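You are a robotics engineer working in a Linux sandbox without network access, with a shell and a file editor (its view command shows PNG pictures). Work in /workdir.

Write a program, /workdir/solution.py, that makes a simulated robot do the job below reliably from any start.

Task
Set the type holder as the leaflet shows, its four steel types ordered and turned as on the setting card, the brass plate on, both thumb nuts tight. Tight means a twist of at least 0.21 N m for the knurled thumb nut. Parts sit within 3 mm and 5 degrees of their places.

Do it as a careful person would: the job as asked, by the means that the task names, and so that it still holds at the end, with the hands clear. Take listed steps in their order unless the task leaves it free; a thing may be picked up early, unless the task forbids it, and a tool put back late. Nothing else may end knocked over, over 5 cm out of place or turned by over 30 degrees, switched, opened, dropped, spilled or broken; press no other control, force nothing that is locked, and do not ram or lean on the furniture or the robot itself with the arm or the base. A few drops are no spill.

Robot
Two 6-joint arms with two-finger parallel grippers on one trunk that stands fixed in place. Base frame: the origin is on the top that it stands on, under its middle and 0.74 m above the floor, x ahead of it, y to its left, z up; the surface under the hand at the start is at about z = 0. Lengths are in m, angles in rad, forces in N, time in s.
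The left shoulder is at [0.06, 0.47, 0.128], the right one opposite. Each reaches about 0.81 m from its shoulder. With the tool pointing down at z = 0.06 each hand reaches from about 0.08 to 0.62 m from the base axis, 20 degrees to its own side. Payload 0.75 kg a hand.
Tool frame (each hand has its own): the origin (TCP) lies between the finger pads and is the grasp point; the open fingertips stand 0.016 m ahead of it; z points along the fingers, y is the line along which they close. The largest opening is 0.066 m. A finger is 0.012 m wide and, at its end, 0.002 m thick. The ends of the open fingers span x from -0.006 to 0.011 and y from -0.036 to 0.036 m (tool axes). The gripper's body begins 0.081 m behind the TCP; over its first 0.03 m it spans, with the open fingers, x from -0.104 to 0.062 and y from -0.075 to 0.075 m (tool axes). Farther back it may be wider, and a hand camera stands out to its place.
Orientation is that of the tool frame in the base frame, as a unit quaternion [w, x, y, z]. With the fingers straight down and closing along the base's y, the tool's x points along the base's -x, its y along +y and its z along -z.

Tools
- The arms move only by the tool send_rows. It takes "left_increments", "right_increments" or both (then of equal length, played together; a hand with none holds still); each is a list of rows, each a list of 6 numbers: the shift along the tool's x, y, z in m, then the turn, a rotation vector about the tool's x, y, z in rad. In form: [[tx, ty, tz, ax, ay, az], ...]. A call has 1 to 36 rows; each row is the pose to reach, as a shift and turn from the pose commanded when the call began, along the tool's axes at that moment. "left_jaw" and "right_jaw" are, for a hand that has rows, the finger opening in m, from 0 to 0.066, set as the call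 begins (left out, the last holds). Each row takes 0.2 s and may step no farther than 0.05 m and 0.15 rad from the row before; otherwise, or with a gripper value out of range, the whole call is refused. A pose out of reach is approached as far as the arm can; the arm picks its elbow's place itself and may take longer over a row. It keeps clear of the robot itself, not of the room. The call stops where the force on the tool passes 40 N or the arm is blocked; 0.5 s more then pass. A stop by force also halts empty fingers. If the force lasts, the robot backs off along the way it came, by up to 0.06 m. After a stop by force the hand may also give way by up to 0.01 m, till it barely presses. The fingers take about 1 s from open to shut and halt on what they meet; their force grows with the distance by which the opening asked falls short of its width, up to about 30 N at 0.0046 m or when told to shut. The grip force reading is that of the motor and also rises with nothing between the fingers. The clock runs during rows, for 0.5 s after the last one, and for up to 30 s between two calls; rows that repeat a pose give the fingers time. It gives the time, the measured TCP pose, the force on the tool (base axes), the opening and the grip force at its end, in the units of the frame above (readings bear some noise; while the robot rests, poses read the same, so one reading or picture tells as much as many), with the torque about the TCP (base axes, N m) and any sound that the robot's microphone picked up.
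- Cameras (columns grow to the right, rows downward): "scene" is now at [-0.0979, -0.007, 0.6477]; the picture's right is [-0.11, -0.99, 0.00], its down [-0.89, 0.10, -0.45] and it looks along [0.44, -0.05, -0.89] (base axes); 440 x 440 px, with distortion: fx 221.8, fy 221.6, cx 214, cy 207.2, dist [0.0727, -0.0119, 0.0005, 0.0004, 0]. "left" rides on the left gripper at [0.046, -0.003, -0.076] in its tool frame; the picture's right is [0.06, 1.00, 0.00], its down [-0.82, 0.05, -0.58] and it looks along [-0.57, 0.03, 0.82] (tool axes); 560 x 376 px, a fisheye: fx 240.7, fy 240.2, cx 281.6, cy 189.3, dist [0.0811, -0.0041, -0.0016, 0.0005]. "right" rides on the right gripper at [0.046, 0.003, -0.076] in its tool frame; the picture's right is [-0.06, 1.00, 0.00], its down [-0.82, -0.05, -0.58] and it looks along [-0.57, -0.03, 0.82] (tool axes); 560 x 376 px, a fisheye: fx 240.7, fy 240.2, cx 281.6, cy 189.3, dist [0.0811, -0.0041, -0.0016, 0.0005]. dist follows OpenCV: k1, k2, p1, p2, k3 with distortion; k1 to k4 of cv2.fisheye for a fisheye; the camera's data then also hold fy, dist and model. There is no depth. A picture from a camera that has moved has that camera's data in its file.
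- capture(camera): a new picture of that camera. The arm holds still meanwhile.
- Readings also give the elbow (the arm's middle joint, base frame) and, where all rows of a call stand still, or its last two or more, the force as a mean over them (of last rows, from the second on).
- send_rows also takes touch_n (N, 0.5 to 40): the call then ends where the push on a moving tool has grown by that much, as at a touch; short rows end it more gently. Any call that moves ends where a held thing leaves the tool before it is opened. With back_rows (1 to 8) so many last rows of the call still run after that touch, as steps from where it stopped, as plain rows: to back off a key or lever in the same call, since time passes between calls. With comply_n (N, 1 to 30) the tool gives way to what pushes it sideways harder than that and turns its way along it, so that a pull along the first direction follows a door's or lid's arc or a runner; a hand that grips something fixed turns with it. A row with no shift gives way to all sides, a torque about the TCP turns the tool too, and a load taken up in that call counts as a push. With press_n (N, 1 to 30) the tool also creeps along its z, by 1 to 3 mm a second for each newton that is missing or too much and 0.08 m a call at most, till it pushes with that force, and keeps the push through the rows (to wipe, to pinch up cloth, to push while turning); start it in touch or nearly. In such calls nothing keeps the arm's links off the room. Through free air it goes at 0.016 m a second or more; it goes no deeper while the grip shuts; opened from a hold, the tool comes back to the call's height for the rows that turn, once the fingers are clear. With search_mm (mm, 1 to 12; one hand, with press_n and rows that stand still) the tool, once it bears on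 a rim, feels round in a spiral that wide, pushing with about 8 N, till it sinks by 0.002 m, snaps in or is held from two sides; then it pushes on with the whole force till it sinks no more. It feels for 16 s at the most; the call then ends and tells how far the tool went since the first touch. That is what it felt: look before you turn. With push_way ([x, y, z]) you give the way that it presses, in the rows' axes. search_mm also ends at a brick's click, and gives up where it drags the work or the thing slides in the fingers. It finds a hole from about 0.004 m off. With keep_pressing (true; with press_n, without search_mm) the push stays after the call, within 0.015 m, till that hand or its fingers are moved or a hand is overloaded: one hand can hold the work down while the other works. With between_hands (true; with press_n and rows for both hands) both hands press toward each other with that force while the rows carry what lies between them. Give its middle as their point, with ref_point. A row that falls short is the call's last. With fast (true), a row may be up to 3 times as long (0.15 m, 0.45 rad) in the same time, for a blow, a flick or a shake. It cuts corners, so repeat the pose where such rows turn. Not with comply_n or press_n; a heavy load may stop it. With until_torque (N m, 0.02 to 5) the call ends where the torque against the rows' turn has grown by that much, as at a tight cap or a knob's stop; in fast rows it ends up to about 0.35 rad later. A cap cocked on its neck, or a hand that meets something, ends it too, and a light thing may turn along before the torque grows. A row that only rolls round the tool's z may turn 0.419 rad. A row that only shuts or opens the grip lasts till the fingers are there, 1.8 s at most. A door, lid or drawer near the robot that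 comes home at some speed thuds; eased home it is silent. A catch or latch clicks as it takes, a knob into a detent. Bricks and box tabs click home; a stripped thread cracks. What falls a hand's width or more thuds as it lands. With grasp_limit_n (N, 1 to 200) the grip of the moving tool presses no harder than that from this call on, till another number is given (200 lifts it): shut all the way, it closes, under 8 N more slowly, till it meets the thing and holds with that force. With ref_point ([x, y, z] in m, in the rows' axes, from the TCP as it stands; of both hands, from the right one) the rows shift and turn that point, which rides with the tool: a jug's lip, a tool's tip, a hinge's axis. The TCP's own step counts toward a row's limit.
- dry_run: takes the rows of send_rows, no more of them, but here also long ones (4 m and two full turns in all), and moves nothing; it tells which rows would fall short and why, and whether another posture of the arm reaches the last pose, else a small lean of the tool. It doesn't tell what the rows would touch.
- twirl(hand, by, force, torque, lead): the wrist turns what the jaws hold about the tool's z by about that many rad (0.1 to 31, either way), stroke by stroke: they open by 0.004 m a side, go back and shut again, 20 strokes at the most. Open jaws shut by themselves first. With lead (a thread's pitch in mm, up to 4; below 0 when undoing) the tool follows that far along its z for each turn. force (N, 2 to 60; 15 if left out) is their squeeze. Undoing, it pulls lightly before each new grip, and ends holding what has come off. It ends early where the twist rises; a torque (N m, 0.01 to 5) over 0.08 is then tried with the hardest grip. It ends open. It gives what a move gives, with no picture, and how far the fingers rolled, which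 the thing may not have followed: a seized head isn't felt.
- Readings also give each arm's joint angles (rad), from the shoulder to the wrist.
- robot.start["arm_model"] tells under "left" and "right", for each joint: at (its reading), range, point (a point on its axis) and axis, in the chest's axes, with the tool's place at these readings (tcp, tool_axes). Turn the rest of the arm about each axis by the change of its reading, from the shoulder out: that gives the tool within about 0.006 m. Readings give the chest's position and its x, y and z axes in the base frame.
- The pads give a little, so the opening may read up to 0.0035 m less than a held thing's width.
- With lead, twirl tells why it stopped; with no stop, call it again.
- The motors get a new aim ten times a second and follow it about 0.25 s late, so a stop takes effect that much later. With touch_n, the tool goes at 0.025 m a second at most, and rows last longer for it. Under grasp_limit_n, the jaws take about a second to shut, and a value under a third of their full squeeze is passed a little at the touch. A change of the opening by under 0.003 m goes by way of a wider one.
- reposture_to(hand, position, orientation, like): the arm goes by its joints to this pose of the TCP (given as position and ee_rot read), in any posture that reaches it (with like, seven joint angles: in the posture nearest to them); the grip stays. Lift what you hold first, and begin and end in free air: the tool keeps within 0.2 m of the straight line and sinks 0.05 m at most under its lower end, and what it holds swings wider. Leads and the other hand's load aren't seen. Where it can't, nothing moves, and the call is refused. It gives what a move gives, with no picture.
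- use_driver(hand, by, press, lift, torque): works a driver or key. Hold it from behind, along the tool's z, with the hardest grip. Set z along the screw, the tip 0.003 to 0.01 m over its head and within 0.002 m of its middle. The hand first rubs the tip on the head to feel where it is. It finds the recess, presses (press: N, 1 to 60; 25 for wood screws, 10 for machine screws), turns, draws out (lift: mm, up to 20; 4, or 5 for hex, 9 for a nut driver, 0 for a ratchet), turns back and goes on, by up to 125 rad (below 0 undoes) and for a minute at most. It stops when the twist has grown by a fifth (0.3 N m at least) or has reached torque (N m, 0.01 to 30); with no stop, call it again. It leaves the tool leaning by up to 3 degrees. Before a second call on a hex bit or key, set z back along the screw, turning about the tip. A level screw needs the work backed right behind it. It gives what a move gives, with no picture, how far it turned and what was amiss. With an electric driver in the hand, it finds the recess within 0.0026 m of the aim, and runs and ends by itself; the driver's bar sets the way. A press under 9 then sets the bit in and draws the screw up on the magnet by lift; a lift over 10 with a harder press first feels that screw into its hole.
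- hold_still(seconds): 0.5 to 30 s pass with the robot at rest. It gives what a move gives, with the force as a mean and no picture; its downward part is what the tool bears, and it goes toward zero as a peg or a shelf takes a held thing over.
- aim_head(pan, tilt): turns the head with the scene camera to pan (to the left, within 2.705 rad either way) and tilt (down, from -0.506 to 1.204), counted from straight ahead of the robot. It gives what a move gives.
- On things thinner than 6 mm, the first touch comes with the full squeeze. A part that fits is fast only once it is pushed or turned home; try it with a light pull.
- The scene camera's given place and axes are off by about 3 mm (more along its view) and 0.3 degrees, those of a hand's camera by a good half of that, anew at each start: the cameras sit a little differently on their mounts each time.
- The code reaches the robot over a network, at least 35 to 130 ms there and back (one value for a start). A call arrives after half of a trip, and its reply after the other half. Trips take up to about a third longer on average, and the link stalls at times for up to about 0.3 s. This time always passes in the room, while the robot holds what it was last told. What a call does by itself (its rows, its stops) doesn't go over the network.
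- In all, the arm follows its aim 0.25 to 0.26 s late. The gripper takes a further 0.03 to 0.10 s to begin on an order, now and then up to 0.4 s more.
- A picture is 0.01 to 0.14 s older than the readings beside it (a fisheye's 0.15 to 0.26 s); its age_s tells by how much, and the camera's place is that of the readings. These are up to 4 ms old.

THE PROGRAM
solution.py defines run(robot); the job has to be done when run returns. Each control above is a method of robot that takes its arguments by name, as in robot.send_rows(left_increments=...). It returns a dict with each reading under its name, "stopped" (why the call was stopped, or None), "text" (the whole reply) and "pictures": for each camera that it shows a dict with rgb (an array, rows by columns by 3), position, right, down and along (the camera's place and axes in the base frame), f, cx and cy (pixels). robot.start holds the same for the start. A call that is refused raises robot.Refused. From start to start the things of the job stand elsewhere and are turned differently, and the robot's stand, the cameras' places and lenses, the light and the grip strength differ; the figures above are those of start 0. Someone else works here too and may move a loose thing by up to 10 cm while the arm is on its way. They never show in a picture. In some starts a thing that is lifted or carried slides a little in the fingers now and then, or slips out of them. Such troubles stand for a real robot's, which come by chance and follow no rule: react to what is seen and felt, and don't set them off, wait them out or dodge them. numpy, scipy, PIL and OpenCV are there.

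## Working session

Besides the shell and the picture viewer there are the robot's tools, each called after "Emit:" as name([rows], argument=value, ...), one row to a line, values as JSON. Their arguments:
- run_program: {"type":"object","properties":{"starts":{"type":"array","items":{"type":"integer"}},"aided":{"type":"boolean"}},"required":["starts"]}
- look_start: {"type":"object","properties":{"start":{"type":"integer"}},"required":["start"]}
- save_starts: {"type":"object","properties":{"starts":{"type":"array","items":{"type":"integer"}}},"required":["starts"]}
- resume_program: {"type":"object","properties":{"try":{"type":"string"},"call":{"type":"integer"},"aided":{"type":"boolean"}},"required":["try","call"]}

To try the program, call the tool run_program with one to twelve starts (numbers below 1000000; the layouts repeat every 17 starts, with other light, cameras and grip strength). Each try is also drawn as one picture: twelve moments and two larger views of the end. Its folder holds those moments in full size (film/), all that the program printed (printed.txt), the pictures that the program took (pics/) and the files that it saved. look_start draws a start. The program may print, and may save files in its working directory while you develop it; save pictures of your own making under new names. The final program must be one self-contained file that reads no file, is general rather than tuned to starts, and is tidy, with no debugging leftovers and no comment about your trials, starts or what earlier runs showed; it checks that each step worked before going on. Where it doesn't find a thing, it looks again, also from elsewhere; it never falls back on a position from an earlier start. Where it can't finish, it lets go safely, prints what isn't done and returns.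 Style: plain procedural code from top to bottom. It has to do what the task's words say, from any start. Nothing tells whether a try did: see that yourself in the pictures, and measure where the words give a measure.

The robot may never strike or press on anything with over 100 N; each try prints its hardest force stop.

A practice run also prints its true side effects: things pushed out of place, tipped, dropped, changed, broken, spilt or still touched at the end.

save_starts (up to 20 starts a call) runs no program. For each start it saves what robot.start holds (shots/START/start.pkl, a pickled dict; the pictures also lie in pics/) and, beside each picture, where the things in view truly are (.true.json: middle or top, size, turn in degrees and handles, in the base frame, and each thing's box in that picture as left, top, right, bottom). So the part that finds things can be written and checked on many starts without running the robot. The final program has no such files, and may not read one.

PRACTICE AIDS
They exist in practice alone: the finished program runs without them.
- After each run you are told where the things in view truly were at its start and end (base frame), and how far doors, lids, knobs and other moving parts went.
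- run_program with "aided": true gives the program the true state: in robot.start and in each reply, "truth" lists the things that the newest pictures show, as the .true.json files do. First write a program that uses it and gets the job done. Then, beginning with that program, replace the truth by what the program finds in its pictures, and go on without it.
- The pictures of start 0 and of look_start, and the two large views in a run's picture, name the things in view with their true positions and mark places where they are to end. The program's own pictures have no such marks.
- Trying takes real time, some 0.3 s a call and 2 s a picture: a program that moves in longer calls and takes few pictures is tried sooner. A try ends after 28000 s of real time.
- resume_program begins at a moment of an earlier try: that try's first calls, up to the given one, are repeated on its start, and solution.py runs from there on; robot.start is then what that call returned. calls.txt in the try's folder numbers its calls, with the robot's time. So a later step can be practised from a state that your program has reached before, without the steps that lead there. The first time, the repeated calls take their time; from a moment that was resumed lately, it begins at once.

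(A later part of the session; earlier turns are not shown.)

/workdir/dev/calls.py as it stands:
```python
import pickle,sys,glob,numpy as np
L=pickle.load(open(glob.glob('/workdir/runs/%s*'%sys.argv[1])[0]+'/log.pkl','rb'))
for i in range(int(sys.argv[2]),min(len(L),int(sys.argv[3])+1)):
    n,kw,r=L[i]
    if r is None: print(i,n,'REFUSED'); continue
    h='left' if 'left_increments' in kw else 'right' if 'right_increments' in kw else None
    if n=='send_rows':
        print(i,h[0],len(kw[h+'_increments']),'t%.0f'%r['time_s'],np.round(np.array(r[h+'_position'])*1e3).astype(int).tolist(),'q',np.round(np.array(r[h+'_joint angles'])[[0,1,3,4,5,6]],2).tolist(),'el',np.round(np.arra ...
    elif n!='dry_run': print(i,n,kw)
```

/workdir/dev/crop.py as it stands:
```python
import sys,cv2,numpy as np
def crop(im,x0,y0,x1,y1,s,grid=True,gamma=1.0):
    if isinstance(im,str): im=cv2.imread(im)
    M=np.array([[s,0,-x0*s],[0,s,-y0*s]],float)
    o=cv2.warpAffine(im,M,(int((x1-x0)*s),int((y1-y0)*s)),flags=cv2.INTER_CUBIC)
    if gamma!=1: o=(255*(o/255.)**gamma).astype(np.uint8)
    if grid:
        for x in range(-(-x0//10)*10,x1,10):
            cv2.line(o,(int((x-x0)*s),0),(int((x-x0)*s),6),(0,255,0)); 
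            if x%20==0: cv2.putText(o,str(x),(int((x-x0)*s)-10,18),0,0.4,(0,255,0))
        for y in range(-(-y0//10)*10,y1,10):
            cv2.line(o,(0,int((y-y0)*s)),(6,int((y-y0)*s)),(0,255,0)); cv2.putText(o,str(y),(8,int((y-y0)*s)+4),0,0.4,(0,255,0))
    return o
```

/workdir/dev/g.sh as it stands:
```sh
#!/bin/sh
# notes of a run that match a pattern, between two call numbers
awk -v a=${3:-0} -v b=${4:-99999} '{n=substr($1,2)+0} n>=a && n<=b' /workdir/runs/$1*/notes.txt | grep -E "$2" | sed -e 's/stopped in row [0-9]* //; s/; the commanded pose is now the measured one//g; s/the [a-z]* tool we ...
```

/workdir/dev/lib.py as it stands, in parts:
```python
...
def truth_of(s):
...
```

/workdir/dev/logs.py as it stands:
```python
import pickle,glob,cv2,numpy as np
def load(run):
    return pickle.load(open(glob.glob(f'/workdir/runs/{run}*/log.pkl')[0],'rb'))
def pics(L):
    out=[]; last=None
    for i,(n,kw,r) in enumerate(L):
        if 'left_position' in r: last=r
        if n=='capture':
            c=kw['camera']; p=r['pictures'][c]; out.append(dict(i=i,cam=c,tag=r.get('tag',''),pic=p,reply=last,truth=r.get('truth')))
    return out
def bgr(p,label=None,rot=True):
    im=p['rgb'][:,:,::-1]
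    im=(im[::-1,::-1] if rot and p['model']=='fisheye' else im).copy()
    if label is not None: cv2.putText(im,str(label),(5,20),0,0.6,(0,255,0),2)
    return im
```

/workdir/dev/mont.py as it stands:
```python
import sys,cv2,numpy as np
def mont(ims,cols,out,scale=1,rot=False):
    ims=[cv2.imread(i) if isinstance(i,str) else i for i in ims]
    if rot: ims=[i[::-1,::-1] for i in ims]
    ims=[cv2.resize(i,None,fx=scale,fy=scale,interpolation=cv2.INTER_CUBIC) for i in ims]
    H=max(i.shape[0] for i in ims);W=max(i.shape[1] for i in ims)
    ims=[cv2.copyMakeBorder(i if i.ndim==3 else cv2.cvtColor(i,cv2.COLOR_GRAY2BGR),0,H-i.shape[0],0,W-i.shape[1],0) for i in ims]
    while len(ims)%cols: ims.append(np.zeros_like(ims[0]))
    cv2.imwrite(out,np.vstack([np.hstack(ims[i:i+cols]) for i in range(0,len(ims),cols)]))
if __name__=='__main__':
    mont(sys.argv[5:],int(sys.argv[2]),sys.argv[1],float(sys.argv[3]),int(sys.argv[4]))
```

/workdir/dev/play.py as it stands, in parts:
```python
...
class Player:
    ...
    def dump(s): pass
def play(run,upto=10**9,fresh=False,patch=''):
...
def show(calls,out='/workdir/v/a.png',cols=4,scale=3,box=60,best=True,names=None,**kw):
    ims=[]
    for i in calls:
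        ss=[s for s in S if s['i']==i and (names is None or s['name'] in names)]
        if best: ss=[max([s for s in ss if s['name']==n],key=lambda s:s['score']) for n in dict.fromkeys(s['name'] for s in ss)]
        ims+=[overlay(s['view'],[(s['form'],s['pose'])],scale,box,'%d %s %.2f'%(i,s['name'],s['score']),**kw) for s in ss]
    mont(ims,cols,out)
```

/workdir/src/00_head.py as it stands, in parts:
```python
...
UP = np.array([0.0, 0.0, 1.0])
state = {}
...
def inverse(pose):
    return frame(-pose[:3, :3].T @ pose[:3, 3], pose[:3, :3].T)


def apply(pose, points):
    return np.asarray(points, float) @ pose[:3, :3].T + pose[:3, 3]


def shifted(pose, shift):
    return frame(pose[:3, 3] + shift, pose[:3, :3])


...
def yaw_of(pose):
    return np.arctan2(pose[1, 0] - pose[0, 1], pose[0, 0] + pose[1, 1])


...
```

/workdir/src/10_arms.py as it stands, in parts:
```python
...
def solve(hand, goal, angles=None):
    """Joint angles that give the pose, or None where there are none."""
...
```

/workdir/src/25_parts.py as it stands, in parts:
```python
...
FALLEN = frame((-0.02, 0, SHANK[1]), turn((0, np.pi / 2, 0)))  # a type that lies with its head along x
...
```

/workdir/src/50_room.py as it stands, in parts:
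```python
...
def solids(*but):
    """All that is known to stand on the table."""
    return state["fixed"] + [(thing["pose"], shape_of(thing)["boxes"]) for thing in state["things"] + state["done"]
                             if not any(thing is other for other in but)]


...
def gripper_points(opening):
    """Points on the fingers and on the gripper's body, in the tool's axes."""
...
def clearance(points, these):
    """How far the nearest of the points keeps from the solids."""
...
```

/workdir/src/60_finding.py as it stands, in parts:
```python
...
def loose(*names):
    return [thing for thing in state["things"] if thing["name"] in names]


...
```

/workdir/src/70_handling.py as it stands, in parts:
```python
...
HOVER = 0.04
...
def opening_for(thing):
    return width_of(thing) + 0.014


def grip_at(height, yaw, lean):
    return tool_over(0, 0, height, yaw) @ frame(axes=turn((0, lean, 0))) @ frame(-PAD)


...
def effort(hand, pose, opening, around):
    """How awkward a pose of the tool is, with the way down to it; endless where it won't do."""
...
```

```bash
cd /workdir; dev/g.sh 018_start42 . 150 177 220 | head -40; python3 dev/calls.py 018_start39 250 268 | cut -c1-250; python3 - <<'E'
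exec(open('/workdir/dev/lib.py').read())
for s in range(17):
    t=truth_of(s); print(s,'types',[(int(p[0,3]*1e3),int(p[1,3]*1e3))+(('F',) if l else ()) for p,l in zip(t['types'],t['lying'])],'nuts',[(int(p[0,3]*1e3),int(p[1,3]*1e3)) for p in t['nuts']],'plate',(t['plate'][:2,3]*1e3).astype(int))
E
```

```text
#151 locate 3 [-0.3 0.7 0.2 0.1 0. -0.2] 0.65
#153 shut 3 right [-0.2 -0.3 1.1 0.3 -0.1 0.1] 17.10 31.20
#155 in hand [0. -1. 1.2 -0.5 0. 0. ] 0.70 width 17.10
#160 in hand [0.2 -0.2 -0.6 -0.9 -0.3 0. ] 0.65 width 17.10
#160 holder [2.6 -1.8 0.9 -0.3 -0. -0.2] 0.61
#164 in hand [-0.1 -3.7 0.5 -6.9 -0. -0. ] 0.58 width 17.10
#164 holder [-0.1 0.6 -0.4 -0.2 0.1 -0.1] 0.61
#164 off [-0.2 -5.9 21.9 -7. -0.1 -0.2]
#165 settled [-0.4 -0.9 20. -0.6 -0.1 0.2]
#166 lowered [-0.2 -0.2 13.3 0.3 0.1 0.1] [-0.5, 0.0, 6.1]
#167 press 6 {'search_mm': 4} (right hand): SANK ['went: [0.0, 0.001, -0.0062]'] [-0.2, 1.6, 0.0]
#167 after [-0.7 2. 3.3 1.7 0.3 0.3] [-0.2, 1.6, 0.0]
#168 in hand [0. 1.4 -0.7 0.4 0.1 0.1] 0.52 width 17.20
#168 holder [0.9 0.7 -0.1 0.1 -0.1 0. ] 0.64
#168 seen after [-1.5 2.8 2.7 2. 0.5 0.4]
#171 holder [-0.1 0.1 0.5 0. -0. 0.1] 0.68
#171 seated 3 [0. 0.2 2.4 -0.1 -0. 0.1] 0.57
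#175 dry run: 8 row 8 (row 8: the arm would meet the robot's body; short by 0.037 m and 0.0 rad; no clear posture reaches the last pose fr
#175 TROUBLE no hand can grip the fallen
#176 dry run: 8 row 8 (row 8: the arm would meet the robot's body; short by 0.037 m and 0.0 rad; no clear posture reaches the last pose fr
#176 TROUBLE no hand can grip the fallen
#177 dry run: 8 row 8 (row 8: the arm would meet the robot's body; short by 0.037 m and 0.0 rad; no clear posture reaches the last pose fr
#177 TROUBLE no hand can grip the fallen
250 r 2 t286 [58, -306, 30] q [1.59, -0.41, 2.7, -0.0, 0.84, -0.05] el  F [1, -3, 0] w32.1  
251 r 7 t288 [61, -308, 71] q [1.58, -0.55, 2.62, -0.02, 1.05, -0.05] el  F [2, 0, -7] w32.2  
252 capture {'camera': 'right'}
254 r 5 t292 [62, -309, 198] q [1.57, -0.68, 2.26, -0.01, 1.55, -0.07] el  F [-1, 0, -5] w32.2  
255 r 9 t294 [93, -13, 197] q [1.52, 0.64, 0.75, -0.04, 2.08, -0.12] el  F [-2, -8, -4] w32.2  
256 r 6 t296 [95, -12, 98] q [1.51, 0.76, 0.9, -0.04, 1.95, -0.12] el  F [0, 0, -1] w32.1  
257 capture {'camera': 'right'}
258 r 3 t299 [95, -12, 106] q [1.51, 0.76, 0.87, -0.04, 1.97, -0.12] el  F [0, 1, -6] w32.1  
261 r 2 t300 [95, -12, 136] q [1.51, 0.76, 0.78, -0.04, 2.07, -0.13] el  F [0, 0, -5] w32.1  
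262 r 9 t303 [60, -295, 141] q [1.58, -0.03, 2.1, -0.0, 1.84, -0.05] el  F [1, 4, -2] w32.1  
263 r 5 t305 [60, -301, 68] q [1.58, 0.14, 2.21, -0.01, 1.61, -0.05] el  F [4, 5, 19] w32.2  
264 capture {'camera': 'right'}
265 r 6 t308 [58, -301, 53] q [1.59, -0.08, 2.38, -0.0, 1.31, -0.04] el  F [-1, -2, -2] w26.9 in row 6 (right hand): the force on the tool passed its limit at 44 
266 r 8 t310 [58, -300, 52] q [1.59, -0.06, 2.38, -0.01, 1.31, -0.04] el  F [0, -2, 0] w26.9  
267 r 2 t311 [58, -300, 52] q [1.59, -0.06, 2.38, -0.01, 1.31, -0.04] el  F [-1, 0, 0] w44.0  
268 r 7 t313 [60, -299, 90] q [1.58, -0.16, 2.31, -0.01, 1.46, -0.04] el  F [-1, -1, -3] w44.0  
0 types [(134, -33), (126, 262), (141, 88), (176, 5)] nuts [(302, -286), (333, -58)] plate [ 213 -290]
1 types [(153, 47), (339, 211), (285, 131), (335, 96)] nuts [(336, -46), (290, -380)] plate [ 212 -290]
2 types [(157, 91), (348, 159), (85, 223), (274, 516)] nuts [(131, -140), (273, -186)] plate [ 213 -140]
3 types [(339, 423), (127, 8), (345, 314), (299, 225)] nuts [(370, 128), (85, -233)] plate [ 163 -190]
4 types [(375, 341), (408, 425), (219, 36), (143, 196)] nuts [(385, -82), (339, -220)] plate [ 263 -190]
5 types [(224, -28), (191, -110), (228, -91), (219, 87)] nuts [(-59, -275), (162, -368)] plate [  63 -290]
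6 types [(205, 236), (188, 20), (465, 154), (100, -1)] nuts [(371, -231), (316, -175)] plate [ 263 -290]
7 types [(409, 195), (380, -13), (292, 331), (371, 102)] nuts [(223, -112), (424, -193)] plate [ 260 -289]
8 types [(171, 266), (216, 200), (209, -45), (138, 346, 'F')] nuts [(179, 150), (242, -158)] plate [  64 -240]
9 types [(168, 45), (329, 76), (384, 236), (263, 353)] nuts [(74, -46), (64, -265)] plate [ 213 -290]
10 types [(365, 126), (353, 41), (38, 265), (327, 236)] nuts [(361, -8), (277, -179)] plate [ 213 -240]
11 types [(268, 332), (247, 55), (1, 270), (69, 189)] nuts [(178, -236), (279, -254)] plate [ 113 -190]
12 types [(386, 83), (273, 223, 'F'), (306, 217), (357, 397)] nuts [(345, 149), (330, -35)] plate [ 213 -190]
13 types [(39, 247), (373, -56), (413, 59), (427, 400)] nuts [(386, -309), (423, -15)] plate [ 263 -190]
14 types [(16, 266), (380, -104), (135, 237), (167, 177)] nuts [(52, -183), (377, 10)] plate [ 213 -240]
15 types [(310, 477), (305, 246), (95, 122), (266, 99)] nuts [(326, 148), (296, -89)] plate [ 163 -140]
16 types [(318, 118), (299, 13), (347, 48), (362, 155)] nuts [(282, -132), (51, -164)] plate [ 163 -240]
```

```bash
cd /workdir; cat > dev/pics.py <<'E'
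import pickle,sys,glob,numpy as np,cv2
sys.path.insert(0,'/workdir/dev')
from mont import mont
L=pickle.load(open(glob.glob('/workdir/runs/%s*'%sys.argv[1])[0]+'/log.pkl','rb'))
ims=[]
for i in map(int,sys.argv[2:]):
    n,kw,r=L[i]; c=kw.get('camera','scene'); im=r['pictures'][c]['rgb'][:,:,::-1]
    im=(255*(im/255.)**0.7).astype(np.uint8)
    im=im.copy() if c=='scene' else im[::-1,::-1].copy()
    cv2.putText(im,str(i),(5,18),0,0.6,(0,0,255),2); ims.append(im)
mont(ims,2 if len(ims)<5 else 3,'/workdir/v/a.png')
E
python3 dev/pics.py 018_start39 243 252 257 264
```

```text
(no output)
```

View /workdir/v/a.png

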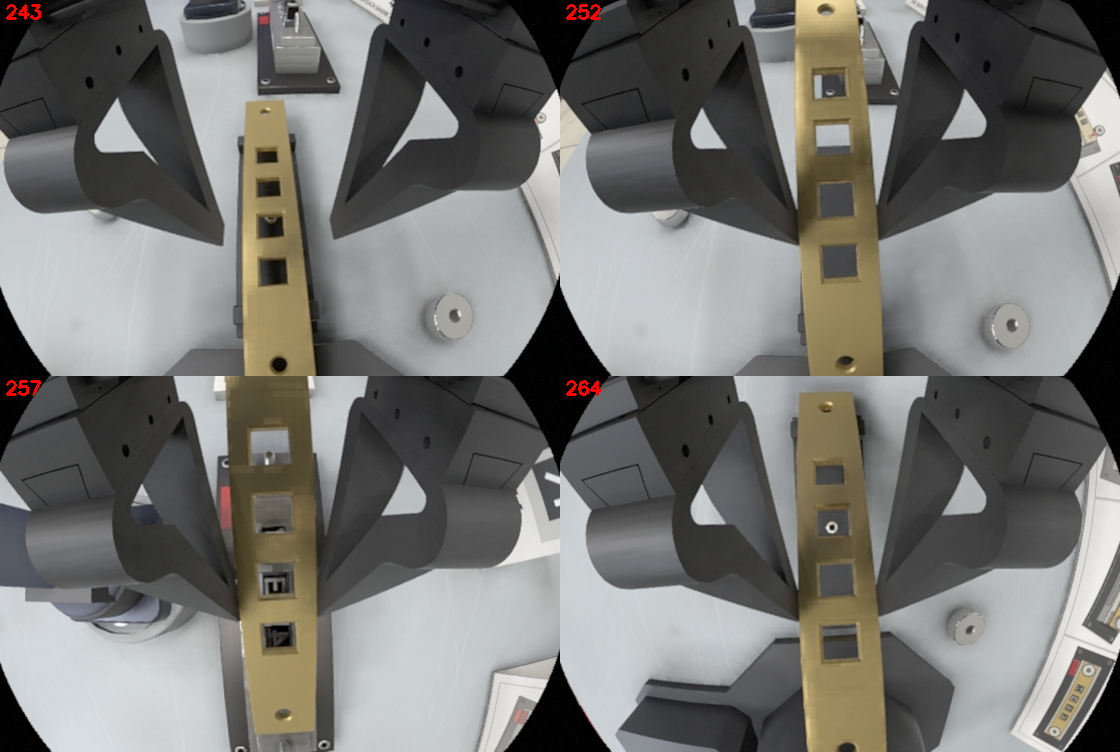

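```bash
cd /workdir; for d in runs/0*; do [ -f $d/notes.txt ] && grep -A4 "shut plate" $d/notes.txt | grep -E "shut plate|in hand" | head -3 | sed 's/  */ /g' | tr '\n' ' ' | cut -c1-230 | sed "s|^|$(basename $d) |"; done; python3 - <<'E'
exec(open('/workdir/dev/play.py').read())
play('018_start39',318)
show([248,252,257,312],cols=2,scale=1,box='all',names=['plate'])
E
```

```text
012_start2 #177 shut plate right [-0.2 0.3 0.2 -0.1 0.1 -0.1] 31.70 33.20 #179 in hand [ 0.1 -0.1 -0.8 -0.4 0. -0. ] 0.62 width 31.70 #184 in hand [-0. -0.6 0.3 -0.3 0. 0.1] 0.57 width 31.70 
012_start3 #184 shut plate right [ 0.3 -0.4 0.6 -0. -0.3 0.3] 31.90 29.60 #186 in hand [ 0.2 -0.4 0.1 0.2 0. 0.2] 0.60 width 31.90 #191 in hand [-0. -0.3 0. -0.3 -0. -0. ] 0.60 width 31.90 
014_start2 #51 shut plate right [ 0.5 0.8 -0.2 -0.2 0. -0.3] 31.80 33.00 #53 in hand [ 0.1 -0.3 -1.4 -0.5 -0. -0.2] 0.62 width 31.80 #58 in hand [-0. -0.5 0.2 -0.4 -0. 0.1] 0.54 width 31.80 
015_start2 #51 shut plate right [ 0.2 -1.1 -0.7 0.3 -0.1 0.3] 31.80 32.70 #53 in hand [ 0.1 -0.2 -0.8 -0.5 0. 0.5] 0.61 width 31.80 #58 in hand [-0. -0.5 0.3 -0.4 -0. 0.1] 0.54 width 31.80 
016_start2 #52 shut plate right [ 1.7 1.1 1.4 -0.3 0.1 0.1] 31.90 32.60 #54 in hand [ 0.1 0.3 0.4 0.1 -0. -0.1] 0.60 width 31.90 #59 in hand [-0. -0.4 0.2 -0.4 -0. 0.1] 0.53 width 31.90 
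017_start0 #182 shut plate right [ 0.1 -0.8 -0.7 0.3 0. 0. ] 31.60 30.00 #184 in hand [ 0. -0.6 -0.5 0.1 0. 0. ] 0.55 width 31.60 #189 in hand [-0. -0.7 0.4 0. -0. 0. ] 0.52 width 31.60 
017_start3 #183 shut plate right [ 0.6 1.3 0.4 -0.1 0.1 0.1] 32.10 30.00 #185 in hand [ 0.2 -0.6 -0.2 0.1 0. 0. ] 0.59 width 32.10 #190 in hand [-0. -0.3 0.1 -0.4 -0. -0. ] 0.61 width 32.10 
017_start5 #178 shut plate right [-0.2 -0.2 -1. -0.2 -0.4 0.2] 31.80 33.00 #180 in hand [-0.1 2.4 -0.5 17. 0. -0. ] 0.57 width 31.80 #185 in hand [ 0.1 0.2 -0.7 12.1 0. -0.1] 0.53 width 31.80 
017_start8 #253 shut plate right [ 1. 0.3 -0.6 0.2 -0.1 -0.3] 31.90 30.20 #255 in hand [ 0.1 0.9 0.4 -0.1 0. -0.3] 0.62 width 31.90 #260 in hand [-0. -0. 0.1 -0. 0. 0. ] 0.59 width 31.90 
018_start35 #255 shut plate right [ 1.5 -0.2 -0.2 -0.2 -0.1 0.1] 32.00 32.70 #257 in hand [-0. 0.7 -0.1 -0.1 0. 0.1] 0.60 width 32.00 #262 in hand [ 0. -0.2 0. -0.1 -0. 0. ] 0.62 width 32.00 
018_start36 #234 shut plate right [-0.1 0.8 -0.1 -0.1 -0.2 0.1] 31.90 32.90 #236 in hand [ 0.2 1.4 0.5 -0.1 -0. -0.1] 0.65 width 31.90 #241 in hand [-0. -0.3 0. -0.1 -0. 0. ] 0.62 width 31.90 
018_start38 #277 shut plate right [-1.2 -0.4 0. 0.1 -0.3 0.4] 32.00 29.70 #279 in hand [ 0.1 1.4 0.1 -0.4 -0. 0.1] 0.63 width 32.00 #284 in hand [-0. -0.2 0. -0.1 0. 0. ] 0.60 width 32.00 
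018_start39 #250 shut plate right [-0.2 0.4 1.2 -0.1 0.5 0. ] 32.10 33.10 #252 in hand [-0.2 -2.4 -0.7 1.5 -0. -0.1] 0.13 width 32.20 #252 in hand [ 0.1 2.3 -0.3 27.5 0. 0.3] 0.51 width 32.20 
018_start43 #301 shut plate right [-0.2 0.4 1.2 -0. -0.1 -0.1] 31.70 32.10 #303 in hand [ 0.1 0.4 -0.7 -0.2 0. -0.1] 0.60 width 31.70 #308 in hand [ 0. -0.7 0.3 0.2 0. 0. ] 0.59 width 31.70 
018_start44 #245 shut plate right [ 0.1 -0.7 0.5 -0.2 -0. 0.1] 31.70 32.50 #247 in hand [-0. 0.4 -0.2 0.1 0. 0.2] 0.61 width 31.70 #252 in hand [-0. 0.1 0.1 -0.2 -0. 0. ] 0.56 width 31.70 
018_start47 #270 shut plate right [-0.7 1. -0.2 -0. -0.4 -0.5] 31.80 33.00 #272 in hand [ 0.1 1.4 0.3 -0.3 -0. -0.2] 0.60 width 31.80 #277 in hand [ 0. 0. -0.1 -0.2 0. 0.1] 0.58 width 31.80 
Trouble: the plate does not go in.
Trouble: the plate is not where it was.
end
```

View /workdir/v/a.png

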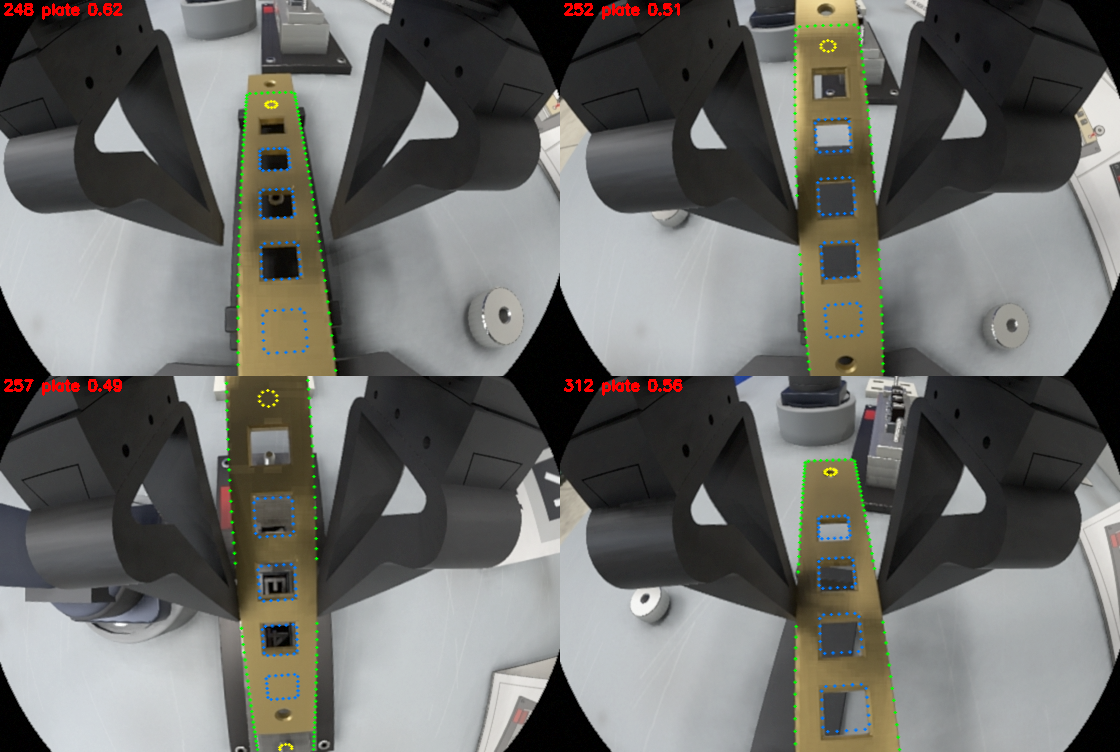

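```bash
cd /workdir; python3 dev/calls.py 017_start5 168 186 | cut -c1-200;  python3 dev/pics.py 017_start5 171 176 180 185
```

```text
168 l 3 t219 [94, 7, 141] q [1.49, 0.35, 1.39, 0.02, 1.35, -0.04] el  F [0, -1, -2] w30.4  
169 l 21 t224 [221, 470, 302] q [-0.04, -0.62, 1.87, 0.03, 1.88, 0.02] el  F [-2, -1, -3] w30.4  
171 r 16 t228 [70, -292, 130] q [1.53, -0.56, 2.41, -0.02, 1.29, -0.11] el  F [0, 0, 1] w30.2  
172 r 5 t230 [64, -287, 60] q [1.55, -0.43, 2.58, 0.0, 0.97, -0.08] el  F [2, 0, 3] w46.0  
173 capture {'camera': 'right'}
174 r 2 t231 [62, -284, 57] q [1.57, -0.41, 2.59, -0.01, 0.95, -0.06] el  F [2, 0, 3] w46.0  
175 r 3 t232 [62, -283, 29] q [1.56, -0.33, 2.64, 0.0, 0.8, -0.07] el  F [-1, 1, 2] w46.0  
176 r 2 t233 [62, -284, 28] q [1.56, -0.33, 2.64, 0.0, 0.8, -0.07] el  F [0, 0, 2] w46.0  
177 capture {'camera': 'right'}
178 r 2 t235 [62, -284, 28] q [1.56, -0.32, 2.64, 0.0, 0.8, -0.07] el  F [1, 2, 4] w31.8  
179 r 7 t237 [64, -284, 68] q [1.56, -0.45, 2.57, -0.01, 0.99, -0.08] el  F [2, -1, -7] w31.8  
180 capture {'camera': 'right'}
182 r 3 t239 [64, -284, 138] q [1.55, -0.57, 2.4, -0.0, 1.28, -0.08] el  F [-1, 0, -5] w31.8  
183 r 8 t241 [98, -18, 140] q [1.5, 0.57, 1.06, -0.03, 1.81, -0.13] el  F [0, -9, -5] w31.8  
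184 r 4 t243 [99, -22, 103] q [1.5, 0.56, 1.2, -0.03, 1.66, -0.13] el  F [1, 8, -2] w31.8  
185 capture {'camera': 'right'}
186 r 4 t245 [97, -15, 92] q [1.51, 0.76, 0.93, -0.04, 1.93, -0.13] el  F [0, -10, -3] w31.8  Traceback (most recent call last):
  File "/workdir/dev/pics.py", line 7, in <module>
    n,kw,r=L[i]; c=kw.get('camera','scene'); im=r['pictures'][c]['rgb'][:,:,::-1]
                                                ~~~~~~~~~~~~~^^^
KeyError: 'scene'
```

View /workdir/v/a.png

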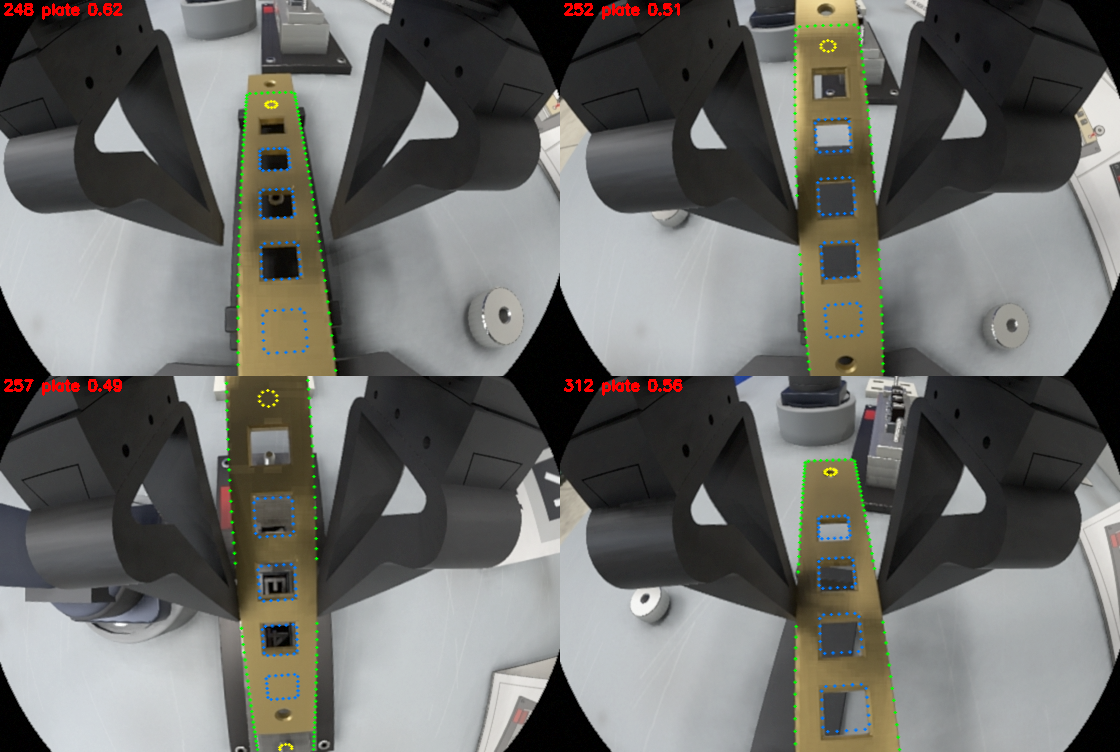

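```bash
cd /workdir; python3 dev/pics.py 017_start5 173 177 180 185
```

```text
(no output)
```

View /workdir/v/a.png

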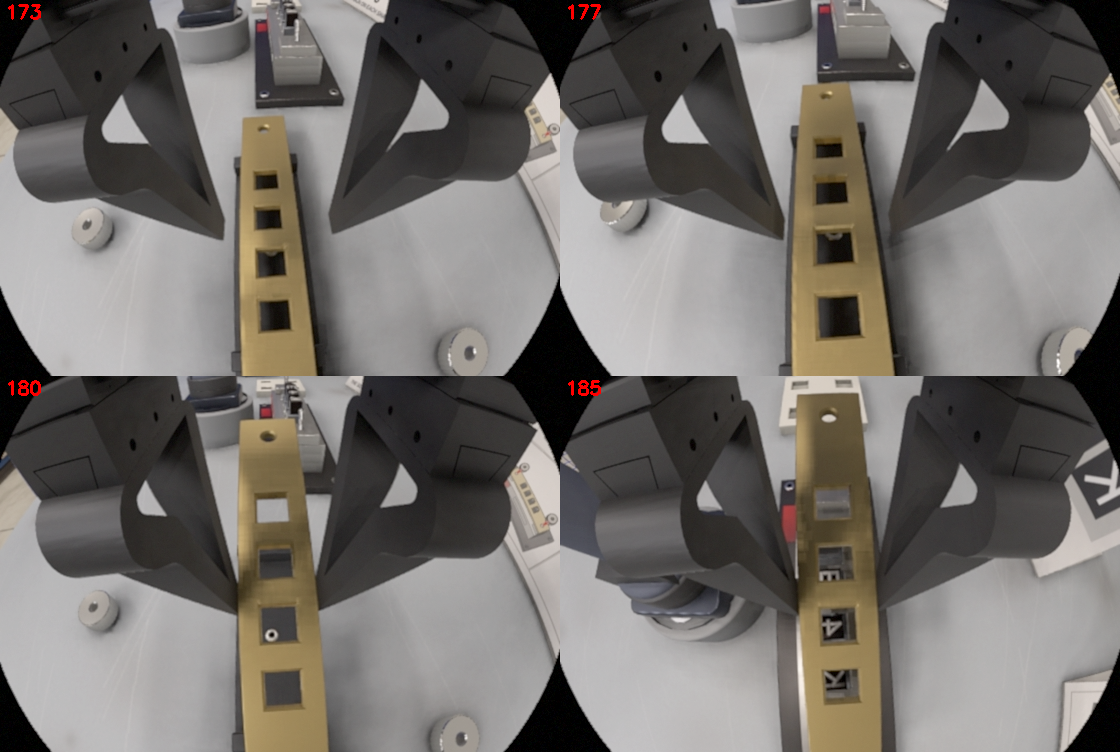

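```bash
cd /workdir; python3 - <<'E'
exec(open('/workdir/dev/lib.py').read())
import pickle,glob
ims=[]
L=pickle.load(open('/workdir/runs/018_start39/log.pkl','rb'))
for i,(n,kw,r) in enumerate(L):
    if n=='capture' and kw['camera']=='scene':
        im=r['pictures']['scene']['rgb'][:,:,::-1]; ims.append(crop(im.copy(),270,200,440,360,4,grid=False,gamma=0.5))
        break
# hand pictures that show a foot
for run in ('018_start40','018_start42'):
    L=pickle.load(open('/workdir/runs/%s/log.pkl'%run,'rb'))
    for i,(n,kw,r) in enumerate(L):
        if n=='capture' and kw['camera']=='left' and np.linalg.norm(np.array(r['pictures']['left']['position'][:2])-(.06,.47))<.2:
            im=r['pictures']['left']['rgb'][::-1,::-1,::-1]; ims.append((255*(im/255.)**0.5).astype(np.uint8)); print(run,i,r['pictures']['left']['position'])
im=cv2.imread('/workdir/shots/5/pics/000_scene.png'); ims.append(crop(im,270,130,440,360,3,grid=False,gamma=0.5))
mont(ims[:4],2,'/workdir/v/a.png')
E
```

```text
018_start40 36 [-0.0521  0.4009  0.2077]
018_start42 23 [0.1501 0.3047 0.201 ]
018_start42 35 [0.1187 0.3659 0.2026]
```

View /workdir/v/a.png

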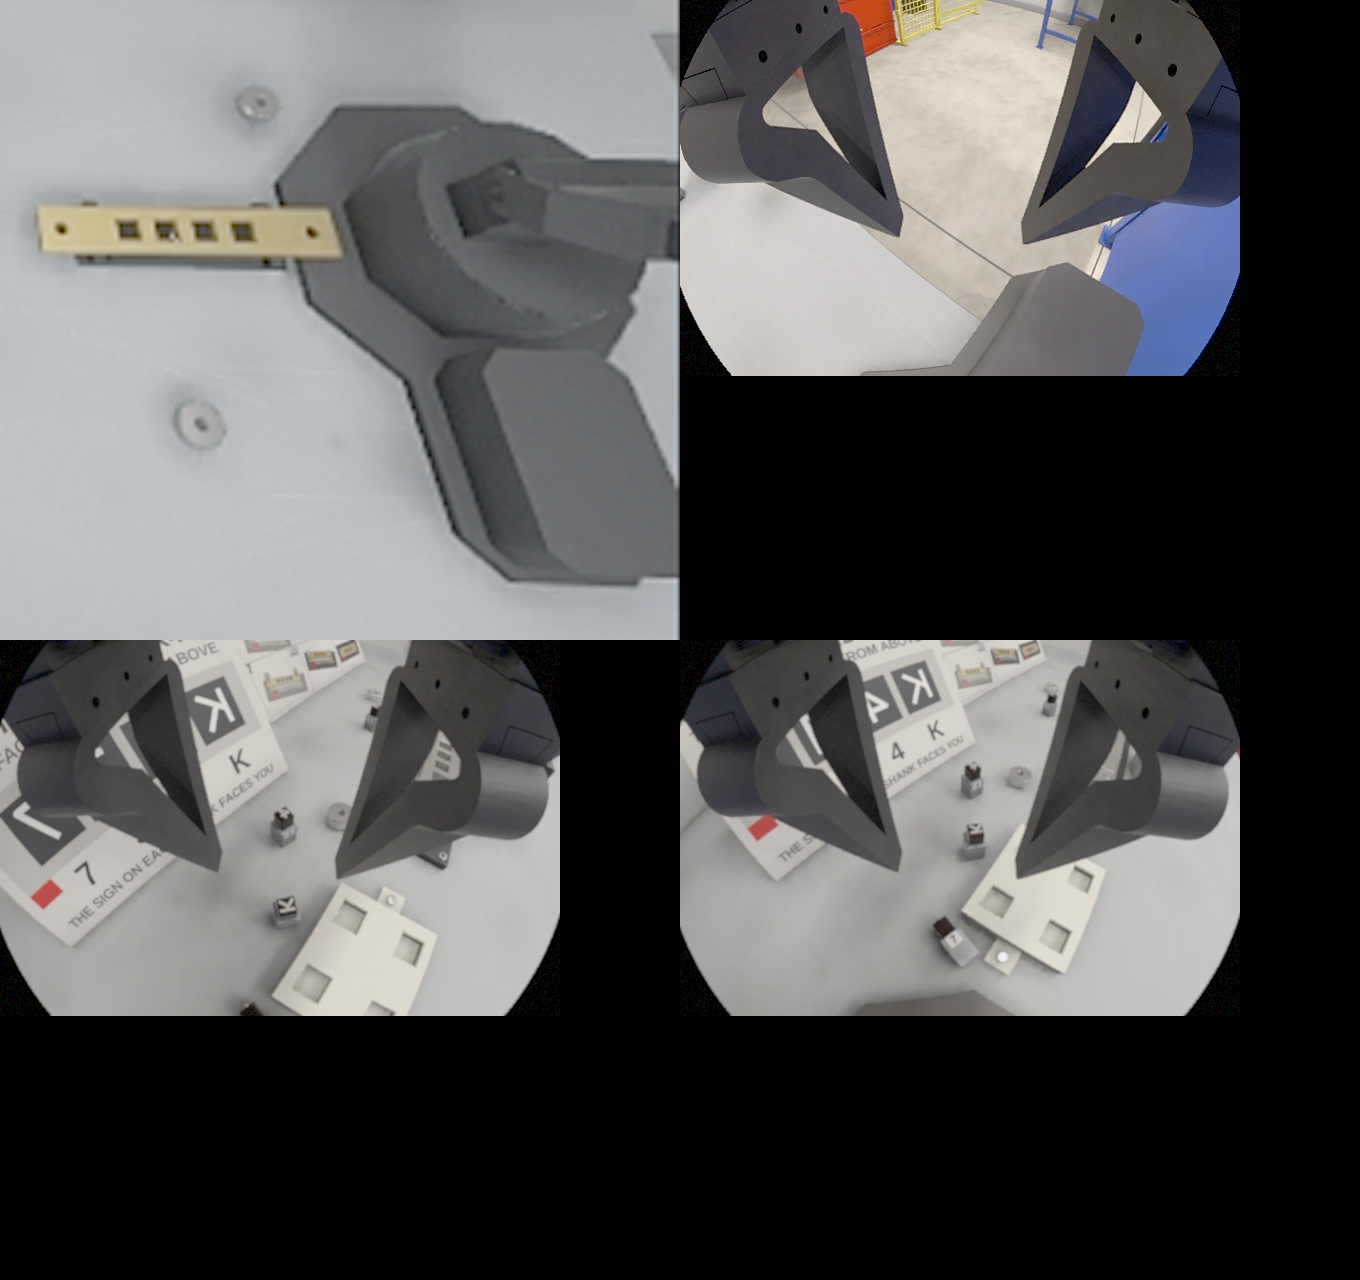

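```bash
cd /workdir; cat > /tmp/t.py <<'E'
exec(open('/workdir/dev/play.py').read())
play('018_start42',174)
import pickle
pickle.dump({k:v for k,v in state.items() if k!='robot'},open('/workdir/data/state42.pkl','wb'))
t=loose('fallen')[0]; print(t['pose'][:3,3],np.degrees(yaw_of(t['pose'])), state['left']['range'], state['left']['offset'])
print('card',state['card'][:3,3],'tray',state['tray'][:3,3],yaw_of(state['tray']))
around=solids(t)
for yaw,sense in ((0,-1),(np.pi,1)):
  for lean in np.arange(0.65,2.3,0.16):
    g=FALLEN@grip_at(0.017,yaw,sense*lean); p=t['pose']@g
    pts=apply(p,gripper_points(opening_for(t)))
    a=solve('left',p); b=solve('left',shifted(p,HOVER*UP))
    room=clearance(np.vstack([pts+z*UP for z in (0.004,0.02,HOVER)]),around); body=clearance(pts[apply(inverse(p),pts)[:,2]<-0.07],around)
    print(round(yaw,1),round(lean,2),'minz %.1f room %.1f body %.1f'%(pts[:,2].min()*1e3,room*1e3,body*1e3),None if a is None else np.round(a,2),effort('left',p,opening_for(t),around))
E
python3 /tmp/t.py; python3 dev/calls.py 017_start8 135 200 | cut -c1-260 | grep -v capture | head -30; dev/g.sh 017_start8 'take|shut|TROUBLE|put down' 130 260
```

```text
end
[ 0.1  0.3 -0. ] -17.506755497305925 [[-3.1  3.1]
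 [-1.8  1.2]
 [ 0.   3.1]
 [-3.1  3.1]
 [-1.8  2.2]
 [-3.1  3.1]] [-0.  0. -0.  0.  0. -0.]
card [0.3 0.3 0. ] tray [0.1 0.3 0. ] -0.0009238256616427985
0 0.65 minz -20.6 room -1.9 body 2.7 [0.6 0.3 2.3 0.3 1.4 0.2] inf
0 0.81 minz 1.7 room -1.5 body 16.2 [0.7 0.2 2.4 0.2 1.3 0.2] inf
0 0.97 minz 2.3 room -0.0 body 33.2 [0.7 0.1 2.5 0.2 1.2 0.2] inf
0 1.13 minz 2.8 room 0.8 body 50.9 [ 0.7 -0.1  2.5  0.2  1.1  0.3] inf
0 1.29 minz 3.5 room 1.9 body 44.0 [ 0.8 -0.2  2.6  0.2  1.   0.4] inf
0 1.45 minz 4.3 room 2.1 body 30.8 [ 0.9 -0.3  2.7  0.1  0.9  0.5] 0.4067954877595909
0 1.61 minz 4.8 room 3.2 body 18.5 [ 1.1 -0.5  2.8 -0.   0.8  0.8] 0.3759832859339329
0 1.77 minz 3.9 room 3.4 body 6.9 [ 1.2 -0.6  2.8 -0.2  0.8  1.1] inf
0 1.93 minz 3.1 room -3.5 body -5.5 [ 1.5 -0.6  2.9 -0.5  0.8  1.5] inf
0 2.09 minz 2.6 room -11.9 body -15.9 [ 1.8 -0.6  3.  -0.7  0.9  2. ] inf
0 2.25 minz 2.1 room -21.3 body -21.3 [ 2.1 -0.4  3.  -0.8  1.   2.4] inf
3.1 0.65 minz 1.8 room -3.0 body 39.0 [ 0.6  0.3  2.3  0.3  1.4 -3. ] inf
3.1 0.81 minz 2.0 room -1.9 body 54.6 [ 0.7  0.2  2.4  0.2  1.3 -2.9] inf
3.1 0.97 minz 2.3 room -0.4 body 62.6 [ 0.7  0.   2.5  0.2  1.2 -2.9] inf
3.1 1.13 minz 2.8 room -0.4 body 50.7 [ 0.8 -0.1  2.5  0.2  1.1 -2.8] inf
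3.1 1.29 minz 3.5 room -0.2 body 38.8 [ 0.8 -0.2  2.6  0.2  1.  -2.7] inf
3.1 1.45 minz 4.3 room 1.1 body 27.6 [ 0.9 -0.4  2.7  0.1  0.9 -2.6] inf
3.1 1.61 minz 4.8 room 1.8 body 16.5 [ 1.1 -0.5  2.8 -0.   0.8 -2.4] inf
3.1 1.77 minz 3.9 room 1.8 body -2.2 [ 1.3 -0.6  2.9 -0.2  0.8 -2. ] inf
3.1 1.93 minz 3.1 room -14.7 body -16.6 [ 1.6 -0.6  2.9 -0.5  0.8 -1.6] inf
3.1 2.09 minz 2.6 room -22.8 body -22.8 [ 1.9 -0.6  3.  -0.7  0.9 -1.1] inf
3.1 2.25 minz 2.1 room -26.0 body -27.9 [ 2.1 -0.4  3.  -0.8  1.  -0.7] inf
135 r 7 t190 [92, 43, 97] q [1.53, 0.52, 1.27, -0.05, 1.25, -0.09] el  F [0, 0, -3] w29.9  
138 r 3 t207 [94, 43, 139] q [1.52, 0.49, 1.17, -0.05, 1.37, -0.09] el  F [0, 0, -3] w29.9  
139 r 22 t212 [222, -480, 288] q [-0.03, -0.64, 1.93, -0.03, 1.83, -0.08] el  F [-1, 0, -3] w29.9  
141 l 7 t214 [141, 344, 142] q [1.02, -0.72, 2.46, -0.02, 1.36, 0.71] el  F [1, -1, 2] w30.0  
142 l 5 t216 [136, 344, 60] q [1.02, -0.57, 2.68, 0.0, 1.02, 0.7] el  F [0, -1, 2] w31.9  
144 l 2 t217 [136, 344, 58] q [1.02, -0.57, 2.68, 0.0, 1.02, 0.7] el  F [0, -1, 2] w31.9  ["left hand out of reach, approached as far as the arm can: row 1 (row 1: the arm would meet the robot's body; short by 0.008 m and 0.017 rad)"]
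145 l 3 t218 [137, 342, 56] q [1.02, -0.57, 2.69, 0.0, 1.0, 0.71] el  F [0, -1, 1] w31.9  ["left hand out of reach, approached as far as the arm can: row 2 (row 2: the arm would meet the robot's body; short by 0.033 m and 0.017 rad)"]
146 l 3 t219 [138, 340, 54] q [1.02, -0.57, 2.7, 0.0, 0.97, 0.71] el  F [0, 0, 3] w31.9  ["left hand out of reach, approached as far as the arm can: row 2 (row 2: the arm would meet the robot's body; short by 0.029 m and 0.017 rad)"]
147 l 2 t220 [138, 341, 54] q [1.02, -0.57, 2.7, 0.0, 0.97, 0.71] el  F [0, 1, 2] w31.9  
149 l 3 t222 [138, 339, 52] q [1.02, -0.57, 2.71, 0.01, 0.95, 0.72] el  F [1, 0, 2] w31.9  ["left hand out of reach, approached as far as the arm can: row 2 (row 2: the arm would meet the robot's body; short by 0.031 m and 0.017 rad)"]
150 l 3 t222 [139, 338, 50] q [1.02, -0.56, 2.71, 0.01, 0.93, 0.72] el  F [0, 0, 2] w31.9  ["left hand out of reach, approached as far as the arm can: row 2 (row 2: the arm would meet the robot's body; short by 0.028 m and 0.035 rad)"]
151 l 2 t224 [138, 338, 50] q [1.02, -0.56, 2.71, 0.01, 0.93, 0.71] el  F [0, -2, 0] w0.1  
152 l 2 t226 [139, 339, 49] q [1.02, -0.56, 2.71, 0.0, 0.93, 0.71] el  F [1, 2, 1] w33.8  
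153 l 7 t228 [141, 335, 113] q [1.02, -0.7, 2.56, 0.01, 1.2, 0.72] el  F [1, 1, -3] w33.8  
155 l 2 t229 [142, 335, 138] q [1.01, -0.73, 2.48, 0.01, 1.3, 0.71] el  F [-1, -1, -3] w33.8  
156 l 9 t231 [227, 468, 295] q [0.01, -0.6, 1.88, -0.0, 1.86, -0.0] el  F [-2, 0, -4] w33.8  
159 l 11 t239 [140, 330, 142] q [1.08, -0.67, 2.44, -0.02, 1.34, -0.0] el  F [1, 1, 2] w33.8  
160 l 3 t240 [140, 325, 125] q [1.08, -0.61, 2.46, -0.01, 1.28, -0.0] el  F [-1, -1, 3] w50.0  
163 l 9 t273 [142, 343, 135] q [0.8, -0.48, 2.38, 0.15, 1.5, 0.46] el  F [-4, 2, -2] w50.0  
164 l 5 t274 [140, 346, 57] q [0.8, -0.34, 2.56, 0.16, 1.18, 0.41] el  F [0, -1, 2] w32.0  
166 l 2 t276 [141, 344, 48] q [0.81, -0.3, 2.57, 0.16, 1.13, 0.41] el  F [0, 0, 3] w32.0  
167 l 3 t277 [140, 343, 20] q [0.81, -0.21, 2.62, 0.18, 1.0, 0.37] el  F [1, 2, 18] w31.3  
168 l 2 t278 [140, 343, 20] q [0.81, -0.21, 2.62, 0.18, 1.0, 0.36] el  F [-2, 8, 37] w31.6  
169 l 2 t279 [140, 343, 20] q [0.81, -0.21, 2.62, 0.18, 1.0, 0.36] el  F [-2, 8, 37] w31.0  
171 l 2 t280 [141, 343, 20] q [0.81, -0.21, 2.62, 0.18, 1.0, 0.36] el  F [2, 0, 2] w31.8 in row 2 (left hand): the force on the tool passed its limit at 44  
172 l 2 t282 [141, 343, 20] q [0.81, -0.21, 2.62, 0.18, 1.0, 0.36] el  F [0, 3, 11] w31.6  
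173 l 2 t283 [142, 341, 20] q [0.81, -0.21, 2.62, 0.18, 0.98, 0.36] el  F [1, 0, 3] w17.1  
174 l 7 t285 [146, 336, 64] q [0.81, -0.35, 2.54, 0.16, 1.17, 0.39] el  F [0, 1, -3] w17.1  
177 l 3 t286 [147, 336, 135] q [0.81, -0.49, 2.37, 0.15, 1.46, 0.44] el  F [0, 0, -3] w17.1  
178 l 11 t289 [197, -34, 128] q [1.17, 0.72, 0.84, 0.36, 1.7, 1.23] el  F [-4, 8, -2] w17.1  
#136 take fallen left relay 0.63 lean 0.00 [133.7 346.5 -0. ] [180. -30. 0.]
#151 shut fallen left [-3.9 -4.3 -29.7 2. -1.3 0. ] 0.10 22.90
#151 TROUBLE the fingers did not close on the fallen
#161 take fallen left relay 0.60 lean 0.32 [134.1 348. -0. ] [180. -30. 0.]
#173 shut fallen left [-0.3 -0.7 -3.5 0.3 0.1 -0.1] 17.10 30.20
#182 put down [0.1 0.6 2.2 0. 0.3 0.1]
#184 take fallen left direct 0.18 lean 0.92 [180.1 -29.4 0. ] [210. 69. 20.]
#195 shut fallen left [-0.2 0.8 -0.4 0.1 0.2 -0. ] 17.20 30.90
#204 put down [3.2 -0.5 -0.8 0.2 -0.3 -0.3]
#211 take 7 left direct 0.54 lean 0.15 [211.4 59.5 0. ] [94.5 62. 24. ]
#221 shut 7 left [0.2 1.3 -0. -0.3 0.1 0.2] 17.70 29.50
#241 take plate right direct 0.20 lean 0.00 [59.5 -234.5 14. ] [94.4 23. 50. ]
#253 shut plate right [1. 0.3 -0.6 0.2 -0.1 -0.3] 31.90 30.20
```

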